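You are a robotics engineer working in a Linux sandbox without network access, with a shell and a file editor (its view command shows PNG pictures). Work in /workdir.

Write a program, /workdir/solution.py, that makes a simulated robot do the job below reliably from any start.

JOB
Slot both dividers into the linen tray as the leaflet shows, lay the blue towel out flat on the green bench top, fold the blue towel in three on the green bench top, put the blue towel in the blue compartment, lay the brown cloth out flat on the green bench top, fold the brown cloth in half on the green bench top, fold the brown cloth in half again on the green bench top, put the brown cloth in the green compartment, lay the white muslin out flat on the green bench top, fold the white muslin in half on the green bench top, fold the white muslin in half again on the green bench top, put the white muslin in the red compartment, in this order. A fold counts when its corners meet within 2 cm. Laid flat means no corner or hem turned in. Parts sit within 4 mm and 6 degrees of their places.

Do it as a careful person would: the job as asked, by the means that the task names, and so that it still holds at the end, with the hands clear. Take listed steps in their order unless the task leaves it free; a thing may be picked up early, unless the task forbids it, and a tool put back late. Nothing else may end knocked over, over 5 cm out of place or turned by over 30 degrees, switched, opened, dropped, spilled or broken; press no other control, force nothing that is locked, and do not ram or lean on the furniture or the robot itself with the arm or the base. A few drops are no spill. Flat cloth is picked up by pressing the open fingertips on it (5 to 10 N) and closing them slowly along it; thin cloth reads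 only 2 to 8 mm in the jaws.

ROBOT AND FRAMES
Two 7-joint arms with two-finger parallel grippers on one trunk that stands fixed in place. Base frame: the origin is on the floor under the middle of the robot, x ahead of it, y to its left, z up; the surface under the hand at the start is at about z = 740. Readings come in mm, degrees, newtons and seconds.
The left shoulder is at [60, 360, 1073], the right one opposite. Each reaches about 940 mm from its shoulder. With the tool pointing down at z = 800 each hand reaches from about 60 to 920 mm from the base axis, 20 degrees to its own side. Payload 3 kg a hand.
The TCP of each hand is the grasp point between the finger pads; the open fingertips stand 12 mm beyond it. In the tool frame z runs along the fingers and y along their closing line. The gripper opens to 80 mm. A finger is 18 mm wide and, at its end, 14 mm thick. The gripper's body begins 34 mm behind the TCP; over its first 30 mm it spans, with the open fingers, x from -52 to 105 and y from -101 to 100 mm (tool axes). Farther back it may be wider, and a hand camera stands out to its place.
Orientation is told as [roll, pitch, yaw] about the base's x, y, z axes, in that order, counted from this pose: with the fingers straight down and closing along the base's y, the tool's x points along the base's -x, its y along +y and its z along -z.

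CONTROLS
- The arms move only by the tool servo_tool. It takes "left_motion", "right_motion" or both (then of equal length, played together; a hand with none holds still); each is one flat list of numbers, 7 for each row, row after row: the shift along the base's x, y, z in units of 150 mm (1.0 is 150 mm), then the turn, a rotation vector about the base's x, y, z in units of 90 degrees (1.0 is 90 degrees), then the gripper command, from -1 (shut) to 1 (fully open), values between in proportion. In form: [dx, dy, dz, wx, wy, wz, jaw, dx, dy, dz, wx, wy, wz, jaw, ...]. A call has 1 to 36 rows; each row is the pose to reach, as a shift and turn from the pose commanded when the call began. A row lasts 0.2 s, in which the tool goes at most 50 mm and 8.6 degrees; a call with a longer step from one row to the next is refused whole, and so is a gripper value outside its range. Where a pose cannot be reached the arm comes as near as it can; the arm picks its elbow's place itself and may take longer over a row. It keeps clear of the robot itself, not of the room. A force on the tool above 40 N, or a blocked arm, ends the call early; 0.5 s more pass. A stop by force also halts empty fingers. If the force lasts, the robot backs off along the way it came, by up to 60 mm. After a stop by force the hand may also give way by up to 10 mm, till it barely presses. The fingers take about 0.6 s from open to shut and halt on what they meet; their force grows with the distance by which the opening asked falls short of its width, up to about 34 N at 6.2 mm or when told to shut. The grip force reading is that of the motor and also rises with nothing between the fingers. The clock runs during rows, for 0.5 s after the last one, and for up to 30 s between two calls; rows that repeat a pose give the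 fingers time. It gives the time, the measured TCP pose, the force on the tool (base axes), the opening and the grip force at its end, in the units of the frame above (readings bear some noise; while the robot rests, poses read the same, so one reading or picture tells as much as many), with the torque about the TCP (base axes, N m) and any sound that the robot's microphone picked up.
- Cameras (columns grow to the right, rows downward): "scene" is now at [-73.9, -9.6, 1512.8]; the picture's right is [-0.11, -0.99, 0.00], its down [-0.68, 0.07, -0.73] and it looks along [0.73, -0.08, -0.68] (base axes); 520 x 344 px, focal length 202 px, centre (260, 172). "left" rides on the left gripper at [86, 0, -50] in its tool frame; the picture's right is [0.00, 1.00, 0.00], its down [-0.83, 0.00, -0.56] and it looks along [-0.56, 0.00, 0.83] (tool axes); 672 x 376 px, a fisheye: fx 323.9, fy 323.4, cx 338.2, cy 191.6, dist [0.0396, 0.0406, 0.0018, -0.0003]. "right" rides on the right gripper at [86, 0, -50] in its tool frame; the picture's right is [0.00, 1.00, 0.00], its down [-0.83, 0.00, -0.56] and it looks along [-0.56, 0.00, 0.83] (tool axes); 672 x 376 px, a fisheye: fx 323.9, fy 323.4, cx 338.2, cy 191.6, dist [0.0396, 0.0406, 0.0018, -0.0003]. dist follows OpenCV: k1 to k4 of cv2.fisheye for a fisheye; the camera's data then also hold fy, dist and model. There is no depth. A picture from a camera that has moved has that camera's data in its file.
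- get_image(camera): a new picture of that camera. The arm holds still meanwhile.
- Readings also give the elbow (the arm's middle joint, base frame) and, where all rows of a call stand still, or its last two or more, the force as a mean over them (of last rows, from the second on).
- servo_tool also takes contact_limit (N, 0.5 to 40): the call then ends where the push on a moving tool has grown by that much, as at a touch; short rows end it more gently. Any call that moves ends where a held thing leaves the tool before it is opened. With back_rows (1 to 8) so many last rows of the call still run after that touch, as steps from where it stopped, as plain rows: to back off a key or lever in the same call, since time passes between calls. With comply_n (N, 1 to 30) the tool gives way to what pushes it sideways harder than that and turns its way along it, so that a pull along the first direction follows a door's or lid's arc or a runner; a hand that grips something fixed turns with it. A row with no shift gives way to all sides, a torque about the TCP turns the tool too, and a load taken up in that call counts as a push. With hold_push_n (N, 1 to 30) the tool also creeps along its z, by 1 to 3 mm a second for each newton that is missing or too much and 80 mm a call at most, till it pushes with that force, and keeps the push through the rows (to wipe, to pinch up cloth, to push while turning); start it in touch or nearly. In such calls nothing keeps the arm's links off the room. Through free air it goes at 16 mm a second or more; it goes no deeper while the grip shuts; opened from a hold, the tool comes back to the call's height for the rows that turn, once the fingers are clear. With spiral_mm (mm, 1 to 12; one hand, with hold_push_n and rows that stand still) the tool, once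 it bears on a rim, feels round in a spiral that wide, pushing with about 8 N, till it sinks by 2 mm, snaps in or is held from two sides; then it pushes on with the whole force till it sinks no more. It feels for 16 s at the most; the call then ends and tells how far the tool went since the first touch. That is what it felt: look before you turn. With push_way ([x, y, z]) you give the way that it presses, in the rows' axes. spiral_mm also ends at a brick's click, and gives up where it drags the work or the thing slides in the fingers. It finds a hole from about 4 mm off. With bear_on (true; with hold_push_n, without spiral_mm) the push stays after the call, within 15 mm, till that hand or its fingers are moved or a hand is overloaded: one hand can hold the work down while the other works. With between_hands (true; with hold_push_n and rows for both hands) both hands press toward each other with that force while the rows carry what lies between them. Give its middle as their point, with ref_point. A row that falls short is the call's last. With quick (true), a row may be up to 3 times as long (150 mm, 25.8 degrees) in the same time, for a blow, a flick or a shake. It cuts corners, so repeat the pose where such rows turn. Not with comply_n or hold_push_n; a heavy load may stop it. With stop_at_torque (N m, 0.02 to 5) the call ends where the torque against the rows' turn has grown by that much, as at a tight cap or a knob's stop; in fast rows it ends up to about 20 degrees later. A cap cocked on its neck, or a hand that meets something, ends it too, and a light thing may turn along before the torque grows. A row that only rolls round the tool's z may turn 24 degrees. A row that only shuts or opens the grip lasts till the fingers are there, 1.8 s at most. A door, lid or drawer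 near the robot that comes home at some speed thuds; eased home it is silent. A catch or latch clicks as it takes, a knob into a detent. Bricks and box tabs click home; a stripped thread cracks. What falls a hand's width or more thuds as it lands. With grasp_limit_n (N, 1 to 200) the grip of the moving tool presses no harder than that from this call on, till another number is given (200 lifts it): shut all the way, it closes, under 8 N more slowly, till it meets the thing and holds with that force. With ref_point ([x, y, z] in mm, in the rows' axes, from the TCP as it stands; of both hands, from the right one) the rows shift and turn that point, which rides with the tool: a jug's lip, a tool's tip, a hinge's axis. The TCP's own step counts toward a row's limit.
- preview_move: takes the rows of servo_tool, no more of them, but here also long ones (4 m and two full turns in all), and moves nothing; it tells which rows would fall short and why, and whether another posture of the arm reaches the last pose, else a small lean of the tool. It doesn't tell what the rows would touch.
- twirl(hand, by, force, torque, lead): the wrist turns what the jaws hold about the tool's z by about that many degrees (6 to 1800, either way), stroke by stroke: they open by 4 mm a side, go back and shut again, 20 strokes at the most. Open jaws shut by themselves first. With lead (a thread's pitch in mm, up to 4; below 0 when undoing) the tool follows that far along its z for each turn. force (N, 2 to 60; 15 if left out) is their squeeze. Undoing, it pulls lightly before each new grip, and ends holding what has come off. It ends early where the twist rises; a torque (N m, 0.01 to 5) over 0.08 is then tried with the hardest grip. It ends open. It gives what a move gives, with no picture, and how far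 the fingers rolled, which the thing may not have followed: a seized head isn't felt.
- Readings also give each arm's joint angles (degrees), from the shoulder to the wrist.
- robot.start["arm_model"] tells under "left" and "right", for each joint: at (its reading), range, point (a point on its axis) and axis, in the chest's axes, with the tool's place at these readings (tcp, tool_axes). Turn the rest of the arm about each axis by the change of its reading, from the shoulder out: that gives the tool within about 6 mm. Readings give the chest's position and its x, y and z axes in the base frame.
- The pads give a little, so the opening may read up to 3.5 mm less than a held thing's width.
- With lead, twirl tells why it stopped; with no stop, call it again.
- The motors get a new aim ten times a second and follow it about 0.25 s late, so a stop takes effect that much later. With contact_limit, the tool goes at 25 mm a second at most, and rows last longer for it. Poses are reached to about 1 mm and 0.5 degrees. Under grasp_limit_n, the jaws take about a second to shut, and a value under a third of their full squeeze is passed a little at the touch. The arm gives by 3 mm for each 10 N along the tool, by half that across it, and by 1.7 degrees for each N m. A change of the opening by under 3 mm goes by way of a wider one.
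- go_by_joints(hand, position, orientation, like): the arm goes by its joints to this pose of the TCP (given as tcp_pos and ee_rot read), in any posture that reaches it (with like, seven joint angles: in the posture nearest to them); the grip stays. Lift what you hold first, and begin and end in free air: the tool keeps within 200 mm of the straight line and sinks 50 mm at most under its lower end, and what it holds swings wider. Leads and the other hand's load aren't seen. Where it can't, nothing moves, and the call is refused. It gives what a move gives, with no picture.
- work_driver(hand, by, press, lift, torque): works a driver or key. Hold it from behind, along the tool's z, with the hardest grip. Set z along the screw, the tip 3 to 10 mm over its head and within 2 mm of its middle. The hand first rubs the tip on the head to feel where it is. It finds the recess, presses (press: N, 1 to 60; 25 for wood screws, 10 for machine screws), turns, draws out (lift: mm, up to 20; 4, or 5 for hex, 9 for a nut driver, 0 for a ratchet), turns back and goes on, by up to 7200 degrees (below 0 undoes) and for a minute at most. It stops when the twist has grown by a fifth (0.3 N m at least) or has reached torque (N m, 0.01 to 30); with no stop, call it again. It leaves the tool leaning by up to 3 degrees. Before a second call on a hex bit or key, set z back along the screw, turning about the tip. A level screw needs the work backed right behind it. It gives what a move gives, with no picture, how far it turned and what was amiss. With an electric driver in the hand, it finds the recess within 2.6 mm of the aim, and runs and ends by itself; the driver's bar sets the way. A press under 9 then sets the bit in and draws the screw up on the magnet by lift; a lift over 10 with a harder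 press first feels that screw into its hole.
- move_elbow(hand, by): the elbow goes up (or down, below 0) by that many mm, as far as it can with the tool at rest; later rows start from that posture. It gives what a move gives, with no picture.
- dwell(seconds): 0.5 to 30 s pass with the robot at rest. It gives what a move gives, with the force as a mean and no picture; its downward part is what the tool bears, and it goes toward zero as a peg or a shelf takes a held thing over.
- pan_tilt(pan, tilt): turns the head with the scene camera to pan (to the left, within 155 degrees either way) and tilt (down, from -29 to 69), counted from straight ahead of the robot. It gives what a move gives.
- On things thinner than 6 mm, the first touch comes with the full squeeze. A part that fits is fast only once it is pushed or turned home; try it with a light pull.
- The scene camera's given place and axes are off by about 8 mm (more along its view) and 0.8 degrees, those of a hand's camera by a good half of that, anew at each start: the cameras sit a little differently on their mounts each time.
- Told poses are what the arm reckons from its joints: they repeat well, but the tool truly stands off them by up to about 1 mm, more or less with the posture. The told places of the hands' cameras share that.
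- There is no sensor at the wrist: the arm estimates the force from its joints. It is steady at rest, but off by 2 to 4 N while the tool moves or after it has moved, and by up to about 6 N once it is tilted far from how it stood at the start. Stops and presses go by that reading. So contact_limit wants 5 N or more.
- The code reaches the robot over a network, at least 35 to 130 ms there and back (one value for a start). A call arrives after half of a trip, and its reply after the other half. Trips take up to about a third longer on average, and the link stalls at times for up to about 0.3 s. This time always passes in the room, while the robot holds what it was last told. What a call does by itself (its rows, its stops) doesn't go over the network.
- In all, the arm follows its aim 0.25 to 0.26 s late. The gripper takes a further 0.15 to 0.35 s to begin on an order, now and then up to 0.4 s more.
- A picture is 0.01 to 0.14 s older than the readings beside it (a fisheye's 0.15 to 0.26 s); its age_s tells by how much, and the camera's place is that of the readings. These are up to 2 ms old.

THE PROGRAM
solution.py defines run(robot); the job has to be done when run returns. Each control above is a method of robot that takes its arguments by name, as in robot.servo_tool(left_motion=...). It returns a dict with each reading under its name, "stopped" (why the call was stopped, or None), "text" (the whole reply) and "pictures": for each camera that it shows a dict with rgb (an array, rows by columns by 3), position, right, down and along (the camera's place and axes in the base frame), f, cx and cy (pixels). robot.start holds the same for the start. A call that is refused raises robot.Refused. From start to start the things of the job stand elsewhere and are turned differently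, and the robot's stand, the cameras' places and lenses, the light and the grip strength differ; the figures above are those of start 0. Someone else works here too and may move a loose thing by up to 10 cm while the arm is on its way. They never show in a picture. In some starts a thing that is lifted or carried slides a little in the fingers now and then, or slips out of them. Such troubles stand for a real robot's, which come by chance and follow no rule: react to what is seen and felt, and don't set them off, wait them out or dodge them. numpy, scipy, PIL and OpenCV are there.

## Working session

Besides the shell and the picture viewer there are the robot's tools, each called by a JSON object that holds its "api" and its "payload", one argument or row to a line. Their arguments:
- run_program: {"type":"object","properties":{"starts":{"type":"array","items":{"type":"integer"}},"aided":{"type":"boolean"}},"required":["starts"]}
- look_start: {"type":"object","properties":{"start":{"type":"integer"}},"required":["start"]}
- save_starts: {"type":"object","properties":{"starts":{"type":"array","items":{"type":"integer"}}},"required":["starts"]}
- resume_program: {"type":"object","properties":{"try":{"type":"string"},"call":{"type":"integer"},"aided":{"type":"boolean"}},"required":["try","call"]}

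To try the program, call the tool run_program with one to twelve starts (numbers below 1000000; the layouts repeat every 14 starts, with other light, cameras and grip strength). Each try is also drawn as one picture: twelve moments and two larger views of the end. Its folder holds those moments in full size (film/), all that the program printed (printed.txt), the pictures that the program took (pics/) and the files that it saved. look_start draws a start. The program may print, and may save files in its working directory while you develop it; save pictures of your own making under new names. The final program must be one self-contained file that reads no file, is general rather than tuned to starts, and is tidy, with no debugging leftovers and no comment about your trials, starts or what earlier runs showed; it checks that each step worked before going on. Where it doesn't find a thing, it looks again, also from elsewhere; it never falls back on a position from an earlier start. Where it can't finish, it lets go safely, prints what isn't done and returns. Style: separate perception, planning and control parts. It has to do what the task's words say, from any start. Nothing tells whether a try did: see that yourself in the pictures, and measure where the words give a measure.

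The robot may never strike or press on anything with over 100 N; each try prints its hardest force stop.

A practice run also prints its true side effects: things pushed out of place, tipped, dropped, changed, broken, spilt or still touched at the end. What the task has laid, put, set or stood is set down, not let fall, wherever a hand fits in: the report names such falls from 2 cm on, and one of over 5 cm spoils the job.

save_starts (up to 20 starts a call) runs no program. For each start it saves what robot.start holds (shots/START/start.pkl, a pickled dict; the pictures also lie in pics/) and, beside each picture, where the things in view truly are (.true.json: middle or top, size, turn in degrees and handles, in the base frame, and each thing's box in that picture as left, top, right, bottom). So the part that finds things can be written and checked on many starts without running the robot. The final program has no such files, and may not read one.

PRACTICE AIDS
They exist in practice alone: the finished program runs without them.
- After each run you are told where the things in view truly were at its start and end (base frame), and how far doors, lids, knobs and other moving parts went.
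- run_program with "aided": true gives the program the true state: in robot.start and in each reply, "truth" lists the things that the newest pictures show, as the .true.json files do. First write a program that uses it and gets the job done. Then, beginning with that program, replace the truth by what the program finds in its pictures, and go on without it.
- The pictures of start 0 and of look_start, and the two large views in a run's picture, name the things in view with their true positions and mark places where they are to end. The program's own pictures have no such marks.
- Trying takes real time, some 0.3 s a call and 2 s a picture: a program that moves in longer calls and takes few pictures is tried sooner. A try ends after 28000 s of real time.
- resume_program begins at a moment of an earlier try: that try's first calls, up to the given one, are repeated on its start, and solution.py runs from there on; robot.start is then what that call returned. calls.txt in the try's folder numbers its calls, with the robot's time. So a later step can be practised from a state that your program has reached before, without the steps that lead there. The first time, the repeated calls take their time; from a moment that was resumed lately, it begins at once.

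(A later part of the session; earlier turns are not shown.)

{"api": "run_program", "payload": {
  "starts": [0,1,2,3,4,5,6,7,10,11,12,13],
  "aided": true
}}

```text
start 0: the program ran to its end; ended at 209 s after 138 calls; force stops 0; side effects: none; picture: runs/032_start0/film.png
truly, at the start (base frame, mm): long divider middle [783.0, -336.0, 761.0], turned -92.0 degrees; short divider middle [917.0, -207.0, 761.0], turned 4.0 degrees; blue towel middle [682.0, -182.0, 758.0], its own corners [[754.0, -91.0, 752.0], [655.0, -137.0, 741.0], [665.0, -208.0, 794.0], [711.0, -249.0, 741.0]], 24% lying open; green bench top top [913.0, -195.0, 740.0], turned -90.0 degrees; blue compartment top [756.0, -666.0, 746.0], turned -90.0 degrees; brown cloth middle [751.0, 73.0, 757.0], its own corners [[823.0, 69.0, 741.0], [734.0, 164.0, 767.0], [641.0, 83.0, 741.0], [829.0, -28.0, 741.0]], 35% lying open; green compartment top [847.0, -483.0, 746.0], turned -90.0 degrees; white muslin middle [728.0, 319.0, 756.0], its own corners [[786.0, 326.0, 741.0], [716.0, 360.0, 741.0], [587.0, 330.0, 741.0], [787.0, 220.0, 741.0]], 38% lying open; red compartment top [664.0, -483.0, 746.0], turned -90.0 degrees; linen tray middle [756.0, -575.0, 760.0], turned -90.0 degrees; gift box left front ear middle [623.0, -359.0, 581.0], turned to -0.0 degrees (shut 90.0, open 0.0); gift box left side middle [623.0, -257.0, 581.0], turned to 0.0 degrees (shut 90.0, open 0.0)
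truly, at the end (base frame, mm): long divider middle [780.0, -576.0, 767.0], turned -90.0 degrees; short divider middle [779.0, -484.0, 767.0], turned 0.0 degrees; blue towel middle [675.0, -201.0, 760.0], its own corners [[740.0, -131.0, 762.0], [642.0, -165.0, 741.0], [661.0, -223.0, 792.0], [709.0, -263.0, 741.0]], 22% lying open; green bench top top [913.0, -195.0, 740.0], turned -90.0 degrees; blue compartment top [779.0, -667.0, 746.0], turned -90.0 degrees; brown cloth middle [711.0, -33.0, 748.0], its own corners [[813.0, 54.0, 741.0], [686.0, 116.0, 745.0], [548.0, -67.0, 741.0], [760.0, -170.0, 741.0]], 57% lying open; green compartment top [871.0, -485.0, 746.0], turned -90.0 degrees; white muslin middle [728.0, 319.0, 756.0], its own corners [[786.0, 326.0, 741.0], [716.0, 360.0, 741.0], [587.0, 330.0, 741.0], [787.0, 220.0, 741.0]], 38% lying open; red compartment top [688.0, -484.0, 746.0], turned -90.0 degrees; linen tray middle [779.0, -576.0, 760.0], turned -90.0 degrees
truly, parts that move: gift box left front ear turns from 90 (shut) to 0 (open) degrees: -0 at the start, -0 to -0 on the way, -0 at the end; gift box left side turns from 90 (shut) to 0 (open) degrees: 0 at the start, 0 to 0 on the way, 0 at the end; gift box left back ear turns from 90 (shut) to 0 (open) degrees: 0 at the start, 0 to 0 on the way, 0 at the end; gift box left lid wing turns from 90 (shut) to 0 (open) degrees: 0 at the start, 0 to 0 on the way, 0 at the end
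Could not lay out, fold and put away the blue towel: it still lies in the work place.
Not done: lay out, fold and put away the blue towel; lay out, fold and put away the brown cloth; lay out, fold and put away the white muslin

start 1: the program ran to its end; ended at 1059 s after 599 calls; force stops 0; side effects: none; picture: runs/032_start1/film.png
truly, at the start (base frame, mm): long divider middle [767.0, -244.0, 761.0], turned -93.0 degrees; short divider middle [872.0, -72.0, 761.0], turned -10.0 degrees; blue towel middle [721.0, -78.0, 759.0], its own corners [[780.0, 25.0, 743.0], [694.0, -36.0, 741.0], [650.0, -92.0, 775.0], [830.0, -178.0, 741.0]], 29% lying open; blue compartment top [756.0, -566.0, 746.0], turned -90.0 degrees; brown cloth middle [740.0, 169.0, 757.0], its own corners [[821.0, 200.0, 741.0], [735.0, 267.0, 767.0], [635.0, 155.0, 741.0], [835.0, 87.0, 742.0]], 38% lying open; green compartment top [847.0, -383.0, 746.0], turned -90.0 degrees; white muslin middle [725.0, 428.0, 755.0], its own corners [[781.0, 446.0, 741.0], [722.0, 487.0, 752.0], [581.0, 422.0, 741.0], [795.0, 344.0, 741.0]], 37% lying open; red compartment top [664.0, -383.0, 746.0], turned -90.0 degrees; linen tray middle [756.0, -475.0, 760.0], turned -90.0 degrees; gift box left front ear middle [623.0, -259.0, 581.0], turned to -0.0 degrees (shut 90.0, open 0.0); gift box left lid wing middle [634.0, 46.0, 581.0], turned to 0.0 degrees (shut 90.0, open 0.0); gift box left side middle [623.0, -157.0, 581.0], turned to 0.0 degrees (shut 90.0, open 0.0)
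truly, at the end (base frame, mm): long divider middle [759.0, -478.0, 767.0], turned -90.0 degrees; short divider middle [759.0, -386.0, 767.0], turned 0.0 degrees; blue towel middle [750.0, -571.0, 750.0], its own corners [[612.0, -503.0, 765.0], [902.0, -521.0, 751.0], [894.0, -635.0, 760.0], [599.0, -631.0, 752.0]], 34% lying open; green bench top top [913.0, -95.0, 740.0], turned -90.0 degrees; blue compartment top [759.0, -569.0, 746.0], turned -90.0 degrees; brown cloth middle [839.0, -386.0, 749.0], its own corners [[772.0, -447.0, 747.0], [776.0, -452.0, 753.0], [776.0, -455.0, 752.0], [774.0, -447.0, 748.0]], 26% lying open; green compartment top [850.0, -386.0, 746.0], turned -90.0 degrees; white muslin middle [621.0, 0.0, 743.0], its own corners [[552.0, -59.0, 747.0], [559.0, -64.0, 741.0], [548.0, -62.0, 741.0], [552.0, -60.0, 745.0]], 26% lying open; red compartment top [667.0, -387.0, 746.0], turned -90.0 degrees; gift box left lid wing middle [634.0, 46.0, 581.0], turned to 0.0 degrees (shut 90.0, open 0.0); gift box left back ear middle [624.0, -55.0, 581.0], turned to 0.0 degrees (shut 90.0, open 0.0); gift box left side middle [623.0, -157.0, 581.0], turned to 0.0 degrees (shut 90.0, open 0.0); gift box left front ear middle [623.0, -259.0, 581.0], turned to -0.0 degrees (shut 90.0, open 0.0); linen tray middle [759.0, -478.0, 760.0], turned -90.0 degrees
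truly, parts that move: gift box left front ear turns from 90 (shut) to 0 (open) degrees: -0 at the start, -0 to -0 on the way, -0 at the end; gift box left lid wing turns from 90 (shut) to 0 (open) degrees: 0 at the start, 0 to 0 on the way, 0 at the end; gift box left side turns from 90 (shut) to 0 (open) degrees: 0 at the start, 0 to 0 on the way, 0 at the end; gift box left back ear turns from 90 (shut) to 0 (open) degrees: 0 at the start, 0 to 0 on the way, 0 at the end

start 2: the program ran to its end; ended at 137 s after 100 calls; force stops 0; side effects: none; picture: runs/032_start2/film.png
truly, at the start (base frame, mm): long divider middle [787.0, -335.0, 761.0], turned -88.0 degrees; short divider middle [913.0, -191.0, 761.0], turned -23.0 degrees; blue towel middle [672.0, -175.0, 756.0], its own corners [[741.0, -86.0, 741.0], [646.0, -120.0, 741.0], [622.0, -197.0, 794.0], [769.0, -284.0, 741.0]], 28% lying open; green bench top top [913.0, -195.0, 740.0], turned -90.0 degrees; blue compartment top [756.0, -666.0, 746.0], turned -90.0 degrees; brown cloth middle [796.0, 91.0, 755.0], its own corners [[876.0, 143.0, 741.0], [755.0, 180.0, 768.0], [690.0, 69.0, 741.0], [893.0, -3.0, 742.0]], 38% lying open; green compartment top [847.0, -483.0, 746.0], turned -90.0 degrees; white muslin middle [714.0, 287.0, 755.0], its own corners [[792.0, 309.0, 741.0], [724.0, 347.0, 749.0], [572.0, 301.0, 741.0], [772.0, 172.0, 741.0]], 40% lying open; red compartment top [664.0, -483.0, 746.0], turned -90.0 degrees
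truly, at the end (base frame, mm): long divider middle [762.0, -579.0, 767.0], turned -90.0 degrees; short divider middle [762.0, -489.0, 767.0], turned 0.0 degrees; blue towel middle [664.0, -184.0, 757.0], its own corners [[685.0, -96.0, 758.0], [625.0, -162.0, 741.0], [619.0, -206.0, 794.0], [771.0, -285.0, 741.0]], 28% lying open; green bench top top [913.0, -195.0, 740.0], turned -90.0 degrees; blue compartment top [761.0, -670.0, 746.0], turned -90.0 degrees; brown cloth middle [697.0, -13.0, 748.0], its own corners [[788.0, 83.0, 741.0], [682.0, 109.0, 741.0], [551.0, -68.0, 741.0], [782.0, -141.0, 742.0]], 51% lying open; green compartment top [853.0, -488.0, 746.0], turned -90.0 degrees; white muslin middle [714.0, 287.0, 755.0], its own corners [[792.0, 309.0, 741.0], [724.0, 347.0, 749.0], [572.0, 301.0, 741.0], [772.0, 172.0, 741.0]], 40% lying open; red compartment top [670.0, -487.0, 746.0], turned -90.0 degrees; linen tray middle [762.0, -579.0, 760.0], turned -90.0 degrees
truly, parts that move: gift box left front ear turns from 90 (shut) to 0 (open) degrees: -0 at the start, -0 to -0 on the way, -0 at the end; gift box left side turns from 90 (shut) to 0 (open) degrees: 0 at the start, 0 to 0 on the way, 0 at the end; gift box left back ear turns from 90 (shut) to 0 (open) degrees: 0 at the start, 0 to 0 on the way, 0 at the end; gift box left lid wing turns from 90 (shut) to 0 (open) degrees: 0 at the start, 0 to 0 on the way, 0 at the end
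Could not lay out, fold and put away the blue towel: it still lies in the work place.
Not done: lay out, fold and put away the blue towel; lay out, fold and put away the brown cloth; lay out, fold and put away the white muslin

start 3: the program ran to its end; ended at 221 s after 145 calls; force stops 0; side effects: none; picture: runs/032_start3/film.png
truly, at the start (base frame, mm): long divider middle [763.0, -334.0, 761.0], turned -87.0 degrees; short divider middle [890.0, -216.0, 761.0], turned 27.0 degrees; blue towel middle [686.0, -165.0, 759.0], its own corners [[763.0, -83.0, 742.0], [663.0, -123.0, 741.0], [628.0, -143.0, 768.0], [775.0, -251.0, 741.0]], 24% lying open; green bench top top [913.0, -195.0, 740.0], turned -90.0 degrees; blue compartment top [756.0, -666.0, 746.0], turned -90.0 degrees; brown cloth middle [796.0, 91.0, 755.0], its own corners [[876.0, 143.0, 741.0], [755.0, 180.0, 768.0], [690.0, 69.0, 741.0], [893.0, -3.0, 742.0]], 38% lying open; green compartment top [847.0, -483.0, 746.0], turned -90.0 degrees; white muslin middle [714.0, 287.0, 755.0], its own corners [[792.0, 309.0, 741.0], [724.0, 347.0, 749.0], [572.0, 301.0, 741.0], [772.0, 172.0, 741.0]], 40% lying open; red compartment top [664.0, -483.0, 746.0], turned -90.0 degrees; linen tray middle [756.0, -575.0, 760.0], turned -90.0 degrees
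truly, at the end (base frame, mm): long divider middle [703.0, -756.0, 767.0], turned -95.0 degrees; short divider middle [711.0, -665.0, 767.0], turned -5.0 degrees; blue towel middle [679.0, -173.0, 759.0], its own corners [[736.0, -100.0, 769.0], [651.0, -154.0, 741.0], [625.0, -152.0, 771.0], [777.0, -250.0, 741.0]], 23% lying open; green bench top top [913.0, -195.0, 740.0], turned -90.0 degrees; blue compartment top [695.0, -846.0, 746.0], turned -95.0 degrees; brown cloth middle [693.0, -23.0, 748.0], its own corners [[771.0, 71.0, 741.0], [674.0, 94.0, 741.0], [554.0, -80.0, 741.0], [791.0, -145.0, 741.0]], 47% lying open; green compartment top [802.0, -672.0, 746.0], turned -95.0 degrees; white muslin middle [714.0, 287.0, 755.0], its own corners [[792.0, 309.0, 741.0], [724.0, 347.0, 749.0], [572.0, 301.0, 741.0], [772.0, 172.0, 741.0]], 40% lying open; red compartment top [620.0, -656.0, 746.0], turned -95.0 degrees
truly, parts that move: gift box left front ear turns from 90 (shut) to 0 (open) degrees: -0 at the start, -0 to -0 on the way, -0 at the end; gift box left side turns from 90 (shut) to 0 (open) degrees: 0 at the start, 0 to 0 on the way, 0 at the end; gift box left back ear turns from 90 (shut) to 0 (open) degrees: 0 at the start, 0 to 0 on the way, 0 at the end; gift box left lid wing turns from 90 (shut) to 0 (open) degrees: 0 at the start, 0 to 0 on the way, 0 at the end
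Could not lay out, fold and put away the blue towel: it still lies in the work place.
Not done: lay out, fold and put away the blue towel; lay out, fold and put away the brown cloth; lay out, fold and put away the white muslin

start 4: the program ran to its end; ended at 137 s after 100 calls; force stops 0; side effects: none; picture: runs/032_start4/film.png
truly, at the start (base frame, mm): long divider middle [781.0, -344.0, 761.0], turned -96.0 degrees; short divider middle [909.0, -158.0, 761.0], turned 16.0 degrees; blue towel middle [677.0, -174.0, 758.0], its own corners [[745.0, -74.0, 741.0], [649.0, -130.0, 741.0], [614.0, -191.0, 782.0], [779.0, -253.0, 741.0]], 27% lying open; green bench top top [913.0, -195.0, 740.0], turned -90.0 degrees; blue compartment top [756.0, -666.0, 746.0], turned -90.0 degrees; brown cloth middle [820.0, 72.0, 756.0], its own corners [[867.0, 102.0, 741.0], [813.0, 166.0, 772.0], [714.0, 77.0, 741.0], [894.0, -38.0, 742.0]], 35% lying open; green compartment top [847.0, -483.0, 746.0], turned -90.0 degrees; white muslin middle [707.0, 315.0, 755.0], its own corners [[767.0, 330.0, 741.0], [709.0, 364.0, 742.0], [562.0, 316.0, 741.0], [773.0, 213.0, 741.0]], 40% lying open; red compartment top [664.0, -483.0, 746.0], turned -90.0 degrees; linen tray middle [756.0, -575.0, 760.0], turned -90.0 degrees
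truly, at the end (base frame, mm): long divider middle [759.0, -577.0, 767.0], turned -90.0 degrees; short divider middle [759.0, -486.0, 767.0], turned 0.0 degrees; blue towel middle [668.0, -180.0, 758.0], its own corners [[677.0, -112.0, 748.0], [634.0, -159.0, 741.0], [613.0, -193.0, 782.0], [784.0, -260.0, 741.0]], 26% lying open; green bench top top [913.0, -195.0, 740.0], turned -90.0 degrees; blue compartment top [759.0, -668.0, 746.0], turned -90.0 degrees; brown cloth middle [697.0, -23.0, 746.0], its own corners [[802.0, 98.0, 741.0], [717.0, 103.0, 741.0], [536.0, -76.0, 741.0], [758.0, -163.0, 741.0]], 54% lying open; green compartment top [850.0, -485.0, 746.0], turned -90.0 degrees; white muslin middle [707.0, 315.0, 755.0], its own corners [[767.0, 330.0, 741.0], [709.0, 364.0, 742.0], [562.0, 316.0, 741.0], [773.0, 213.0, 741.0]], 40% lying open; red compartment top [667.0, -486.0, 746.0], turned -90.0 degrees; linen tray middle [759.0, -577.0, 760.0], turned -90.0 degrees
truly, parts that move: gift box left front ear turns from 90 (shut) to 0 (open) degrees: -0 at the start, -0 to -0 on the way, -0 at the end; gift box left side turns from 90 (shut) to 0 (open) degrees: 0 at the start, 0 to 0 on the way, 0 at the end; gift box left back ear turns from 90 (shut) to 0 (open) degrees: 0 at the start, 0 to 0 on the way, 0 at the end; gift box left lid wing turns from 90 (shut) to 0 (open) degrees: 0 at the start, 0 to 0 on the way, 0 at the end
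Could not lay out, fold and put away the blue towel: it still lies in the work place.
Not done: lay out, fold and put away the blue towel; lay out, fold and put away the brown cloth; lay out, fold and put away the white muslin

start 5: the program ran to its end; ended at 141 s after 100 calls; force stops 0; side effects: none; picture: runs/032_start5/film.png
truly, at the start (base frame, mm): long divider middle [745.0, -336.0, 761.0], turned -88.0 degrees; short divider middle [897.0, -150.0, 761.0], turned -10.0 degrees; blue towel middle [713.0, -184.0, 758.0], its own corners [[783.0, -79.0, 741.0], [674.0, -122.0, 741.0], [659.0, -182.0, 783.0], [770.0, -229.0, 741.0]], 26% lying open; green bench top top [913.0, -195.0, 740.0], turned -90.0 degrees; blue compartment top [756.0, -666.0, 746.0], turned -90.0 degrees; brown cloth middle [768.0, 59.0, 756.0], its own corners [[838.0, 99.0, 741.0], [757.0, 159.0, 766.0], [649.0, 34.0, 741.0], [869.0, -18.0, 742.0]], 36% lying open; green compartment top [847.0, -483.0, 746.0], turned -90.0 degrees; white muslin middle [714.0, 287.0, 755.0], its own corners [[792.0, 309.0, 741.0], [724.0, 347.0, 749.0], [572.0, 301.0, 741.0], [772.0, 172.0, 741.0]], 40% lying open; red compartment top [664.0, -483.0, 746.0], turned -90.0 degrees
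truly, at the end (base frame, mm): long divider middle [760.0, -579.0, 767.0], turned -90.0 degrees; short divider middle [760.0, -488.0, 767.0], turned 0.0 degrees; blue towel middle [708.0, -189.0, 759.0], its own corners [[763.0, -99.0, 748.0], [653.0, -144.0, 746.0], [659.0, -183.0, 783.0], [770.0, -229.0, 741.0]], 24% lying open; green bench top top [913.0, -195.0, 740.0], turned -90.0 degrees; blue compartment top [760.0, -670.0, 746.0], turned -90.0 degrees; brown cloth middle [704.0, -30.0, 749.0], its own corners [[803.0, 75.0, 742.0], [659.0, 94.0, 745.0], [566.0, -89.0, 741.0], [810.0, -122.0, 743.0]], 48% lying open; green compartment top [852.0, -487.0, 746.0], turned -90.0 degrees; white muslin middle [714.0, 287.0, 755.0], its own corners [[792.0, 309.0, 741.0], [724.0, 347.0, 749.0], [572.0, 301.0, 741.0], [772.0, 172.0, 741.0]], 40% lying open; red compartment top [669.0, -487.0, 746.0], turned -90.0 degrees; linen tray middle [760.0, -579.0, 760.0], turned -90.0 degrees
truly, parts that move: gift box left front ear turns from 90 (shut) to 0 (open) degrees: -0 at the start, -0 to -0 on the way, -0 at the end; gift box left side turns from 90 (shut) to 0 (open) degrees: 0 at the start, 0 to 0 on the way, 0 at the end; gift box left back ear turns from 90 (shut) to 0 (open) degrees: 0 at the start, 0 to 0 on the way, 0 at the end; gift box left lid wing turns from 90 (shut) to 0 (open) degrees: 0 at the start, 0 to 0 on the way, 0 at the end
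Could not lay out, fold and put away the blue towel: it still lies in the work place.
Not done: lay out, fold and put away the blue towel; lay out, fold and put away the brown cloth; lay out, fold and put away the white muslin

start 6: the program ran to its end; ended at 932 s after 590 calls; force stops 0; side effects: muslin on the floor; picture: runs/032_start6/film.png
truly, at the start (base frame, mm): long divider middle [764.0, -382.0, 761.0], turned -92.0 degrees; short divider middle [856.0, -245.0, 761.0], turned 2.0 degrees; blue towel middle [674.0, -221.0, 760.0], its own corners [[748.0, -128.0, 741.0], [649.0, -179.0, 741.0], [621.0, -246.0, 788.0], [773.0, -281.0, 741.0]], 25% lying open; green bench top top [913.0, -245.0, 740.0], turned -90.0 degrees; blue compartment top [756.0, -716.0, 746.0], turned -90.0 degrees; brown cloth middle [731.0, 2.0, 755.0], its own corners [[795.0, 43.0, 741.0], [662.0, 82.0, 762.0], [634.0, 1.0, 741.0], [830.0, -86.0, 741.0]], 36% lying open; green compartment top [847.0, -533.0, 746.0], turned -90.0 degrees; white muslin middle [729.0, 286.0, 755.0], its own corners [[780.0, 300.0, 741.0], [715.0, 338.0, 741.0], [590.0, 276.0, 741.0], [794.0, 214.0, 741.0]], 31% lying open; red compartment top [664.0, -533.0, 746.0], turned -90.0 degrees
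truly, at the end (base frame, mm): long divider middle [759.0, -628.0, 767.0], turned -90.0 degrees; short divider middle [759.0, -537.0, 767.0], turned 0.0 degrees; blue towel middle [748.0, -712.0, 751.0], its own corners [[600.0, -651.0, 759.0], [889.0, -639.0, 767.0], [890.0, -761.0, 759.0], [606.0, -787.0, 755.0]], 34% lying open; green bench top top [913.0, -245.0, 740.0], turned -90.0 degrees; blue compartment top [759.0, -718.0, 746.0], turned -90.0 degrees; brown cloth middle [836.0, -538.0, 753.0], its own corners [[780.0, -592.0, 747.0], [771.0, -590.0, 747.0], [765.0, -607.0, 767.0], [771.0, -599.0, 766.0]], 26% lying open; green compartment top [850.0, -535.0, 746.0], turned -90.0 degrees; white muslin middle [552.0, -108.0, 10.0], its own corners [[550.0, 29.0, 1.0], [662.0, -31.0, 2.0], [648.0, -127.0, 1.0], [438.0, -178.0, 9.0]], 45% lying open; red compartment top [667.0, -536.0, 746.0], turned -90.0 degrees; linen tray middle [759.0, -627.0, 760.0], turned -90.0 degrees; side plate middle [440.0, 845.0, 830.0], turned 0.0 degrees
truly, parts that move: gift box left front ear turns from 90 (shut) to 0 (open) degrees: -0 at the start, -0 to -0 on the way, -0 at the end; gift box left side turns from 90 (shut) to 0 (open) degrees: 0 at the start, 0 to 0 on the way, 0 at the end; gift box left back ear turns from 90 (shut) to 0 (open) degrees: 0 at the start, 0 to 0 on the way, 0 at the end; gift box left lid wing turns from 90 (shut) to 0 (open) degrees: 0 at the start, 0 to 0 on the way, 0 at the end
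Could not lay out, fold and put away the white muslin: it is not to be seen on the bench.
Not done: lay out, fold and put away the white muslin

start 7: the program ran to its end; ended at 143 s after 100 calls; force stops 0; side effects: none; picture: runs/032_start7/film.png
truly, at the start (base frame, mm): long divider middle [721.0, -338.0, 761.0], turned -92.0 degrees; short divider middle [899.0, -173.0, 761.0], turned 18.0 degrees; blue towel middle [694.0, -177.0, 758.0], its own corners [[747.0, -75.0, 741.0], [673.0, -130.0, 741.0], [632.0, -197.0, 789.0], [798.0, -273.0, 741.0]], 28% lying open; green bench top top [913.0, -195.0, 740.0], turned -90.0 degrees; blue compartment top [756.0, -666.0, 746.0], turned -90.0 degrees; brown cloth middle [807.0, 51.0, 755.0], its own corners [[875.0, 88.0, 741.0], [774.0, 151.0, 767.0], [690.0, 49.0, 741.0], [888.0, -59.0, 742.0]], 38% lying open; green compartment top [847.0, -483.0, 746.0], turned -90.0 degrees; white muslin middle [721.0, 315.0, 758.0], its own corners [[797.0, 335.0, 741.0], [732.0, 373.0, 747.0], [614.0, 317.0, 741.0], [781.0, 210.0, 741.0]], 31% lying open; red compartment top [664.0, -483.0, 746.0], turned -90.0 degrees
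truly, at the end (base frame, mm): long divider middle [760.0, -577.0, 767.0], turned -90.0 degrees; short divider middle [760.0, -486.0, 767.0], turned 0.0 degrees; blue towel middle [688.0, -182.0, 760.0], its own corners [[685.0, -101.0, 750.0], [662.0, -148.0, 741.0], [632.0, -197.0, 789.0], [798.0, -273.0, 741.0]], 27% lying open; green bench top top [913.0, -195.0, 740.0], turned -90.0 degrees; blue compartment top [760.0, -668.0, 746.0], turned -90.0 degrees; brown cloth middle [699.0, -28.0, 748.0], its own corners [[776.0, 105.0, 743.0], [651.0, 90.0, 743.0], [552.0, -74.0, 741.0], [765.0, -151.0, 741.0]], 51% lying open; green compartment top [851.0, -485.0, 746.0], turned -90.0 degrees; white muslin middle [721.0, 315.0, 758.0], its own corners [[797.0, 335.0, 741.0], [732.0, 373.0, 747.0], [614.0, 317.0, 741.0], [781.0, 210.0, 741.0]], 31% lying open; red compartment top [668.0, -486.0, 746.0], turned -90.0 degrees; linen tray middle [760.0, -577.0, 760.0], turned -90.0 degrees
truly, parts that move: gift box left front ear turns from 90 (shut) to 0 (open) degrees: -0 at the start, -0 to -0 on the way, -0 at the end; gift box left side turns from 90 (shut) to 0 (open) degrees: 0 at the start, 0 to 0 on the way, 0 at the end; gift box left back ear turns from 90 (shut) to 0 (open) degrees: 0 at the start, 0 to 0 on the way, 0 at the end; gift box left lid wing turns from 90 (shut) to 0 (open) degrees: 0 at the start, 0 to 0 on the way, 0 at the end
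Could not lay out, fold and put away the blue towel: it still lies in the work place.
Not done: lay out, fold and put away the blue towel; lay out, fold and put away the brown cloth; lay out, fold and put away the white muslin

start 10: the program ran to its end; ended at 951 s after 560 calls; force stops 0; side effects: none; picture: runs/032_start10/film.png
truly, at the start (base frame, mm): long divider middle [739.0, -344.0, 761.0], turned -87.0 degrees; short divider middle [907.0, -209.0, 761.0], turned 9.0 degrees; blue towel middle [645.0, -164.0, 758.0], its own corners [[707.0, -63.0, 742.0], [617.0, -109.0, 741.0], [588.0, -194.0, 785.0], [688.0, -234.0, 741.0]], 26% lying open; green bench top top [913.0, -195.0, 740.0], turned -90.0 degrees; blue compartment top [756.0, -666.0, 746.0], turned -90.0 degrees; brown cloth middle [732.0, 77.0, 756.0], its own corners [[802.0, 107.0, 741.0], [715.0, 141.0, 772.0], [626.0, 65.0, 741.0], [825.0, -15.0, 742.0]], 34% lying open; green compartment top [847.0, -483.0, 746.0], turned -90.0 degrees; white muslin middle [708.0, 318.0, 756.0], its own corners [[767.0, 334.0, 741.0], [712.0, 359.0, 741.0], [592.0, 333.0, 742.0], [772.0, 222.0, 741.0]], 33% lying open; red compartment top [664.0, -483.0, 746.0], turned -90.0 degrees
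truly, at the end (base frame, mm): long divider middle [760.0, -578.0, 767.0], turned -90.0 degrees; short divider middle [760.0, -486.0, 767.0], turned 0.0 degrees; blue towel middle [750.0, -672.0, 749.0], its own corners [[604.0, -601.0, 760.0], [897.0, -602.0, 753.0], [899.0, -728.0, 750.0], [604.0, -736.0, 752.0]], 34% lying open; green bench top top [913.0, -195.0, 740.0], turned -90.0 degrees; blue compartment top [760.0, -669.0, 746.0], turned -90.0 degrees; brown cloth middle [842.0, -490.0, 749.0], its own corners [[769.0, -548.0, 747.0], [778.0, -555.0, 753.0], [781.0, -558.0, 752.0], [771.0, -546.0, 748.0]], 27% lying open; green compartment top [851.0, -486.0, 746.0], turned -90.0 degrees; white muslin middle [661.0, -493.0, 751.0], its own corners [[583.0, -537.0, 747.0], [593.0, -551.0, 747.0], [591.0, -539.0, 752.0], [595.0, -555.0, 754.0]], 24% lying open; red compartment top [668.0, -486.0, 746.0], turned -90.0 degrees; linen tray middle [760.0, -578.0, 760.0], turned -90.0 degrees
truly, parts that move: gift box left front ear turns from 90 (shut) to 0 (open) degrees: -0 at the start, -0 to -0 on the way, -0 at the end; gift box left side turns from 90 (shut) to 0 (open) degrees: 0 at the start, 0 to 0 on the way, 0 at the end; gift box left back ear turns from 90 (shut) to 0 (open) degrees: 0 at the start, 0 to 0 on the way, 0 at the end; gift box left lid wing turns from 90 (shut) to 0 (open) degrees: 0 at the start, 0 to 0 on the way, 0 at the end
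The dividers are in their slots, and the three cloths lie folded in their compartments.

start 11: the program ran to its end; ended at 1007 s after 606 calls; force stops 0; side effects: none; picture: runs/032_start11/film.png
truly, at the start (base frame, mm): long divider middle [726.0, -336.0, 761.0], turned -88.0 degrees; short divider middle [876.0, -176.0, 761.0], turned 29.0 degrees; blue towel middle [744.0, -174.0, 757.0], its own corners [[817.0, -67.0, 741.0], [725.0, -119.0, 741.0], [573.0, -269.0, 741.0], [795.0, -251.0, 742.0]], 34% lying open; green bench top top [913.0, -195.0, 740.0], turned -90.0 degrees; blue compartment top [756.0, -666.0, 746.0], turned -90.0 degrees; brown cloth middle [764.0, 56.0, 755.0], its own corners [[844.0, 109.0, 741.0], [736.0, 132.0, 775.0], [661.0, 43.0, 746.0], [866.0, -31.0, 742.0]], 39% lying open; green compartment top [847.0, -483.0, 746.0], turned -90.0 degrees; white muslin middle [692.0, 319.0, 755.0], its own corners [[760.0, 345.0, 741.0], [692.0, 378.0, 749.0], [543.0, 315.0, 742.0], [753.0, 225.0, 741.0]], 39% lying open; red compartment top [664.0, -483.0, 746.0], turned -90.0 degrees; linen tray middle [756.0, -575.0, 760.0], turned -90.0 degrees; gift box left front ear middle [623.0, -359.0, 581.0], turned to -0.0 degrees (shut 90.0, open 0.0); gift box left side middle [623.0, -257.0, 581.0], turned to 0.0 degrees (shut 90.0, open 0.0)
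truly, at the end (base frame, mm): long divider middle [759.0, -580.0, 767.0], turned -90.0 degrees; short divider middle [759.0, -489.0, 767.0], turned 0.0 degrees; blue towel middle [751.0, -676.0, 750.0], its own corners [[615.0, -596.0, 758.0], [903.0, -623.0, 764.0], [898.0, -739.0, 755.0], [604.0, -727.0, 757.0]], 34% lying open; green bench top top [913.0, -195.0, 740.0], turned -90.0 degrees; blue compartment top [759.0, -671.0, 746.0], turned -90.0 degrees; brown cloth middle [841.0, -489.0, 750.0], its own corners [[778.0, -558.0, 749.0], [781.0, -554.0, 750.0], [764.0, -543.0, 747.0], [770.0, -544.0, 748.0]], 27% lying open; green compartment top [850.0, -488.0, 746.0], turned -90.0 degrees; white muslin middle [660.0, -493.0, 753.0], its own corners [[586.0, -543.0, 747.0], [586.0, -542.0, 747.0], [602.0, -559.0, 749.0], [604.0, -562.0, 748.0]], 24% lying open; red compartment top [667.0, -488.0, 746.0], turned -90.0 degrees; linen tray middle [759.0, -579.0, 760.0], turned -90.0 degrees
truly, parts that move: gift box left front ear turns from 90 (shut) to 0 (open) degrees: -0 at the start, -0 to -0 on the way, -0 at the end; gift box left side turns from 90 (shut) to 0 (open) degrees: 0 at the start, 0 to 0 on the way, 0 at the end; gift box left back ear turns from 90 (shut) to 0 (open) degrees: 0 at the start, 0 to 0 on the way, 0 at the end; gift box left lid wing turns from 90 (shut) to 0 (open) degrees: 0 at the start, 0 to 0 on the way, 0 at the end
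The dividers are in their slots, and the three cloths lie folded in their compartments.

start 12: the program ran to its end; ended at 991 s after 601 calls; force stops 0; side effects: none; picture: runs/032_start12/film.png
truly, at the start (base frame, mm): long divider middle [807.0, -381.0, 761.0], turned -91.0 degrees; short divider middle [849.0, -270.0, 761.0], turned -26.0 degrees; blue towel middle [694.0, -227.0, 758.0], its own corners [[747.0, -125.0, 741.0], [673.0, -180.0, 741.0], [632.0, -247.0, 789.0], [798.0, -323.0, 741.0]], 28% lying open; blue compartment top [756.0, -716.0, 746.0], turned -90.0 degrees; brown cloth middle [752.0, 8.0, 756.0], its own corners [[818.0, 45.0, 741.0], [727.0, 67.0, 776.0], [666.0, 28.0, 746.0], [854.0, -69.0, 741.0]], 33% lying open; green compartment top [847.0, -533.0, 746.0], turned -90.0 degrees; white muslin middle [714.0, 237.0, 755.0], its own corners [[792.0, 259.0, 741.0], [724.0, 297.0, 749.0], [572.0, 251.0, 741.0], [772.0, 122.0, 741.0]], 40% lying open; red compartment top [664.0, -533.0, 746.0], turned -90.0 degrees
truly, at the end (base frame, mm): long divider middle [771.0, -626.0, 767.0], turned -90.0 degrees; short divider middle [771.0, -535.0, 767.0], turned 0.0 degrees; blue towel middle [760.0, -716.0, 753.0], its own corners [[618.0, -651.0, 754.0], [910.0, -671.0, 750.0], [892.0, -717.0, 749.0], [635.0, -785.0, 754.0]], 33% lying open; green bench top top [913.0, -245.0, 740.0], turned -90.0 degrees; blue compartment top [770.0, -717.0, 746.0], turned -90.0 degrees; brown cloth middle [852.0, -530.0, 752.0], its own corners [[793.0, -602.0, 747.0], [786.0, -565.0, 759.0], [776.0, -576.0, 757.0], [793.0, -593.0, 751.0]], 27% lying open; green compartment top [861.0, -534.0, 746.0], turned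 -90.0 degrees; white muslin middle [671.0, -545.0, 752.0], its own corners [[599.0, -590.0, 747.0], [601.0, -591.0, 747.0], [610.0, -601.0, 756.0], [610.0, -604.0, 755.0]], 21% lying open; red compartment top [678.0, -534.0, 746.0], turned -90.0 degrees; linen tray middle [770.0, -625.0, 760.0], turned -90.0 degrees
truly, parts that move: gift box left front ear turns from 90 (shut) to 0 (open) degrees: -0 at the start, -0 to -0 on the way, -0 at the end; gift box left side turns from 90 (shut) to 0 (open) degrees: 0 at the start, 0 to 0 on the way, 0 at the end; gift box left back ear turns from 90 (shut) to 0 (open) degrees: 0 at the start, 0 to 0 on the way, 0 at the end; gift box left lid wing turns from 90 (shut) to 0 (open) degrees: 0 at the start, 0 to 0 on the way, 0 at the end
The dividers are in their slots, and the three cloths lie folded in their compartments.

start 13: the program ran to its end; ended at 154 s after 112 calls; force stops 0; side effects: none; picture: runs/032_start13/film.png
truly, at the start (base frame, mm): long divider middle [759.0, -340.0, 761.0], turned -85.0 degrees; short divider middle [911.0, -213.0, 761.0], turned -35.0 degrees; blue towel middle [726.0, -179.0, 758.0], its own corners [[792.0, -81.0, 741.0], [708.0, -140.0, 741.0], [675.0, -220.0, 782.0], [823.0, -264.0, 741.0]], 27% lying open; green bench top top [913.0, -195.0, 740.0], turned -90.0 degrees; blue compartment top [756.0, -666.0, 746.0], turned -90.0 degrees; brown cloth middle [828.0, 57.0, 759.0], its own corners [[885.0, 78.0, 741.0], [799.0, 153.0, 768.0], [730.0, 59.0, 741.0], [874.0, -14.0, 742.0]], 31% lying open; green compartment top [847.0, -483.0, 746.0], turned -90.0 degrees; white muslin middle [729.0, 310.0, 756.0], its own corners [[788.0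, 328.0, 741.0], [724.0, 387.0, 741.0], [583.0, 308.0, 742.0], [798.0, 219.0, 741.0]], 38% lying open; red compartment top [664.0, -483.0, 746.0], turned -90.0 degrees; linen tray middle [756.0, -575.0, 760.0], turned -90.0 degrees
truly, at the end (base frame, mm): long divider middle [760.0, -578.0, 767.0], turned -90.0 degrees; short divider middle [760.0, -487.0, 767.0], turned 0.0 degrees; blue towel middle [726.0, -179.0, 758.0], its own corners [[792.0, -81.0, 741.0], [708.0, -140.0, 741.0], [675.0, -220.0, 782.0], [823.0, -264.0, 741.0]], 27% lying open; green bench top top [913.0, -195.0, 740.0], turned -90.0 degrees; blue compartment top [759.0, -669.0, 746.0], turned -90.0 degrees; brown cloth middle [841.0, 140.0, 750.0], its own corners [[925.0, 162.0, 741.0], [846.0, 267.0, 752.0], [708.0, 161.0, 741.0], [877.0, 6.0, 759.0]], 48% lying open; green compartment top [851.0, -486.0, 746.0], turned -90.0 degrees; white muslin middle [729.0, 310.0, 756.0], its own corners [[788.0, 328.0, 741.0], [724.0, 387.0, 741.0], [583.0, 308.0, 742.0], [798.0, 219.0, 741.0]], 38% lying open; red compartment top [668.0, -486.0, 746.0], turned -90.0 degrees; linen tray middle [759.0, -578.0, 760.0], turned -90.0 degrees
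truly, parts that move: gift box left front ear turns from 90 (shut) to 0 (open) degrees: -0 at the start, -0 to -0 on the way, -0 at the end; gift box left side turns from 90 (shut) to 0 (open) degrees: 0 at the start, 0 to 0 on the way, 0 at the end; gift box left back ear turns from 90 (shut) to 0 (open) degrees: 0 at the start, 0 to 0 on the way, 0 at the end; gift box left lid wing turns from 90 (shut) to 0 (open) degrees: 0 at the start, 0 to 0 on the way, 0 at the end
Could not lay out, fold and put away the blue towel: it still lies in the work place.
Not done: lay out, fold and put away the blue towel; lay out, fold and put away the brown cloth; lay out, fold and put away the white muslin
```

```bash
cd /workdir
cat dev/sm.sh; for s in 0 2 13 10; do echo "== $s"; grep -v '^   \.' runs/032_start$s/log.txt | grep -A12 -m1 "LOOK" | cut -c1-260; done
```

```text
#!/bin/bash
# sm.sh RUN starts... : short summary of logs
r=$1; shift
for s in "$@"; do echo "=== $s"; grep -v '^   \.' /workdir/runs/${r}_start$s/log.txt | grep -E "${PAT:-ACT|FLAT|FOLDED|STOWED|SETBACK|GIVEUP|BUG|taut|lay |LOOK|back|REFUSED|Error}" | sed -E 's/\[ *([0-9]+) +([0-9]+)s w *[0-9]+\]/\1 \2s/; s/\(\[\[.*\]\], ([0-9.]+), ([0-9.]+)\)/T\1/; s/\.[0-9]([] ,])/\1/g; s/ +/ /g; s/\[ /[/g; s/LOOK [a-z]+ area//; s/array//g' | cut -c1-${W:-130}; done
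== 0
[ 95   163s w  220] LOOK brown area 0.33 [740.6  59.5] yaw -1.5 [122.5 172.5 232.3 155.9] gaps [34.  12.5 27.7 31.1] wavy 56 ([[823, 69, 741], [734, 164, 767], [641, 83, 741], [829, -28, 741]], 0.35, 804.0)
[ 95   163s w  220] aside [905.  270.8] None
[ 95   163s w  220] shove [-48.5 -85. ] 0 {'right': array([752.,  -6.])}
[103   175s w  247] LOOK brown area 0.50 [691.8  31.9] yaw -13.2 [229.5 197.5 237.7 206.3] gaps [75.9 42.7  2.4  1.2] wavy 81 ([[839, 80, 741], [705, 159, 746], [574, 6, 741], [778, -115, 742]], 0.52, 787.0)
[106   176s w  251] LOOK brown area 0.50 [691.9  32.5] yaw -13.8 [228.2 197.4 239.1 206.7] gaps [76.8 42.2  1.9  1.1] wavy 81 ([[839, 80, 741], [705, 159, 746], [574, 6, 741], [778, -115, 742]], 0.52, 787.0)
[106   176s w  251] SETBACK it still lies in the work place
[110   178s w  258] LOOK brown area 0.50 [690.9  27. ] yaw 1.2 [166.8 197.1 280.9 242. ] gaps [72.7 43.7  1.7 43.4] wavy 81 ([[839, 80, 741], [705, 159, 746], [574, 6, 741], [778, -115, 742]], 0.52, 787.0)
[110   178s w  258] aside [905.  241.2] None
[110   178s w  258] shove [-15.7 -49.7] 0 {'right': array([692., -56.])}
[118   189s w  282] LOOK brown area 0.51 [685.1  -4.3] yaw -13.8 [232.4 204.3 208.8 231.2] gaps [70.3 28.   1.8  4.7] wavy 67 ([[810, 70, 741], [686, 120, 744], [551, -56, 741], [764, -162, 741]], 0.56, 777.0)
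[121   191s w  286] LOOK brown area 0.51 [685.4  -4.5] yaw -13.5 [234.  205.5 208.  231.9] gaps [70.4 29.5  3.2  5. ] wavy 67 ([[810, 70, 741], [686, 120, 744], [551, -56, 741], [764, -162, 741]], 0.56, 777.0)
[121   191s w  286] SETBACK it still lies in the work place
[125   193s w  292] LOOK brown area 0.51 [685.5  -4.7] yaw -13.7 [229.6 204.1 210.3 231.7] gaps [70.1 26.9  1.7  5.6] wavy 67 ([[810, 70, 741], [686, 120, 744], [551, -56, 741], [764, -162, 741]], 0.56, 777.0)
== 2
[ 57    90s w  139] LOOK brown area 0.36 [777.3  73.1] yaw 2.3 [182.2 195.7 217.2 140.2] gaps [46.9 30.5 25.1  1.4] wavy 78 ([[876, 143, 741], [755, 180, 768], [690, 69, 741], [893, -3, 742]], 0.38, 788.0)
[ 57    90s w  139] aside [905.  268.7] None
[ 57    90s w  139] shove [ -95.7 -100.1] 0 {'left': array([730.,  54.])}
[ 65   102s w  159] LOOK brown area 0.51 [713.9   7.9] yaw -7.3 [194.3 249.  245.5 192.2] gaps [62.8 22.2 16.6  3.5] wavy 76 ([[820, 107, 741], [684, 130, 742], [590, -34, 741], [816, -126, 742]], 0.53, 778.0)
[ 68   104s w  163] LOOK brown area 0.51 [714.1   8.3] yaw -7.0 [196.9 248.7 245.8 192. ] gaps [61.8 23.9 15.   3.2] wavy 77 ([[820, 107, 741], [684, 130, 742], [590, -34, 741], [816, -126, 742]], 0.53, 778.0)
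[ 68   104s w  163] SETBACK it still lies in the work place
[ 72   106s w  167] LOOK brown area 0.51 [714.3   9. ] yaw -6.9 [197.9 249.8 246.5 189.9] gaps [59.7 23.9 16.5  2. ] wavy 77 ([[820, 107, 741], [684, 130, 742], [590, -34, 741], [816, -126, 742]], 0.53, 778.0)
[ 72   106s w  167] aside [905.  246.6] None
[ 72   106s w  167] shove [-36.1 -28.1] 0 {'right': array([726., -66.])}
[ 80   117s w  186] LOOK brown area 0.46 [688.  -10.3] yaw -3.4 [163.4 252.2 238.7 200.6] gaps [83.9 13.2 16.8  2.3] wavy 79 ([[789, 84, 741], [679, 108, 742], [563, -61, 741], [794, -141, 742]], 0.5, 771.0)
[ 83   119s w  193] LOOK brown area 0.47 [688.4  -9.9] yaw -3.4 [164.  256.4 237.7 199.9] gaps [83.3 14.1 18.   1.3] wavy 79 ([[789, 84, 741], [679, 108, 742], [563, -61, 741], [794, -141, 742]], 0.5, 771.0)
[ 83   119s w  193] SETBACK it still lies in the work place
[ 87   121s w  198] LOOK brown area 0.47 [689.2  -9.7] yaw -3.5 [166.  254.7 237.6 198. ] gaps [81.9 13.3 17.9  2.5] wavy 77 ([[789, 84, 741], [679, 108, 742], [563, -61, 741], [794, -141, 742]], 0.5, 771.0)
== 13
[ 57    94s w  129] LOOK brown area 0.29 [828.8  53.2] yaw -33.3 [180.  168.2 172.4 105.3] gaps [17.2 20.7 26.1  7. ] wavy 48 ([[885, 78, 741], [799, 153, 768], [730, 59, 741], [874, -14, 742]], 0.31, 796.0)
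[ 57    94s w  129] aside [905.  277.9] {'left': [(array([810., 110.]), np.float64(25.0)), (array([872.2, 212.2]), np.float64(25.0)), (array([887.8, 337.1]), np.float64(25.0))]}
[ 68   110s w  155] LOOK brown area 0.36 [875.2 147.5] yaw -21.9 [208.7 169.4 229.1  94.7] gaps [ 5.8 27.7 16.9  5.2] wavy 24 ([[944, 184, 741], [838, 259, 753], [780, 158, 741], [932, 50, 742]], 0.36, 787.0)
[ 68   110s w  155] SETBACK it still lies in the work place
[ 75   115s w  167] LOOK brown area 0.36 [874.9 148.7] yaw -21.3 [210.2 168.5 229.5  94.5] gaps [ 5.4 27.7 15.6  5.2] wavy 26 ([[944, 184, 741], [838, 259, 753], [780, 158, 741], [932, 50, 742]], 0.36, 787.0)
[ 75   115s w  167] aside [905.  257.9] None
[ 75   115s w  167] shove [-50.   0.] 0 {'left': array([818., 136.])}
[ 86   128s w  194] LOOK brown area 0.42 [863.3 145. ] yaw -25.2 [231.2 188.3 236.9  99.7] gaps [ 4.8 29.3 27.9  7.1] wavy 26 ([[941, 181, 741], [841, 266, 752], [753, 161, 741], [925, 48, 753]], 0.42, 783.0)
[ 92   132s w  208] LOOK brown area 0.41 [863.6 146.2] yaw -24.7 [231.7 187.1 236.3  99.8] gaps [ 3.8 29.7 27.6  7.3] wavy 25 ([[941, 181, 741], [841, 266, 752], [753, 161, 741], [925, 48, 753]], 0.42, 783.0)
[ 92   132s w  208] SETBACK it still lies in the work place
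[ 99   137s w  219] LOOK brown area 0.42 [863.4 144.6] yaw -24.0 [232.  186.5 235.7  99.6] gaps [ 3.3 30.2 25.3  8. ] wavy 26 ([[941, 181, 741], [841, 266, 752], [753, 161, 741], [925, 48, 753]], 0.42, 783.0)
[ 99   137s w  219] aside [905.  248.2] None
[ 99   137s w  219] shove [-50.   0.] 0 {'left': array([786., 134.])}
== 10
[ 57    90s w  121] LOOK brown area 0.32 [725.   59.7] yaw 6.4 [102.7 171.9 231.4 163.9] gaps [29.7  5.2 29.5 16.2] wavy 37 ([[802, 107, 741], [715, 141, 772], [626, 65, 741], [825, -15, 742]], 0.34, 797.0)
[ 57    90s w  121] aside [905.  273.6] {'left': [(array([742.,  66.]), np.float64(27.500000000000004)), (array([879.2, 162.1]), np.float64(27.500000000000004)), (array([913.4, 279.5]), np.float64(27.500000000000004))]}
[ 70   113s w  157] LOOK brown area 0.52 [875.5 268.7] yaw 6.3 [218.2 253.4 205.5 153. ] gaps [16.6 17.3 24.3 11.8] wavy 36 ([[976, 339, 741], [876, 351, 766], [756, 165, 741], [1017, 200, 742]], 0.57, 779.0)
[ 76   118s w  168] LOOK white area 0.32 [713.3 301.8] yaw 27.9 [169.2 183.1 119.6 210.8] gaps [12.6 33.1 52.6 19.1] wavy 58 ([[767, 334, 741], [712, 359, 741], [592, 333, 742], [781, 237, 741]], 0.33, 789.0)
[ 79   120s w  172] LOOK blue area 0.25 [ 624.2 -174.7] yaw -5.0 [189.7 185.2 243.6 171.3] gaps [54.3 34.2 20.  29.6] wavy 78 ([[707, -63, 742], [617, -109, 741], [588, -194, 785], [688, -234, 741]], 0.26, 799.0)
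[ 79   120s w  172] shove [146.8   0. ] 0 {'right': array([ 674., -194.])}
[ 87   133s w  210] LOOK blue area 0.30 [ 788.6 -167.3] yaw -12.0 [256.4 202.3 243.1 112.4] gaps [ 0.7 31.7 20.4 26. ] wavy 38 ([[826, -36, 753], [725, -82, 741], [729, -231, 762], [833, -236, 741]], 0.3, 792.0)
[ 87   133s w  211] tips [([680, -263], 118, 17, None), ([830, -285], 127, 46, None), ([882, -132], 139, 4, None), ([835, -40], 109, 11, 0), ([784, -39], 117, 27, None), ([727, -83], 83, 79, 1), ([689, -160], 126, 22, None), ([672, -191], 137, 13, None)]
[ 88   133s w  214] preview right hand would fall short: row 4, 5, 6 (row 4: joint 7 at its end (1 is at the shoulder); short by 9.0 mm and 36.0 degrees; another posture of the arm reaches the last pose)
[ 88   133s w  214] ACT 0.17 ('turn', -27, array([-68.8, 105.1]))
[ 88   133s w  214] shove [-68.8 105.1] -28 {'right': array([ 798., -188.])}
[ 96   146s w  245] LOOK blue area 0.30 [730.1 -69.8] yaw 32.6 [202.8 256.  108.4 272.6] gaps [42.  19.4 21.3  4.6] wavy 29 ([[844, 7, 756], [735, 22, 742], [642, -94, 748], [729, -153, 741]], 0.31, 785.0)
[ 96   146s w  245] tips [([583, -102], 119, 25, None), ([710, -190], 128, 13, None), ([855, -2], 104, 17, None), ([738, 22], 135, 12, 1), ([634, -13], 133, 13, None)]
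```

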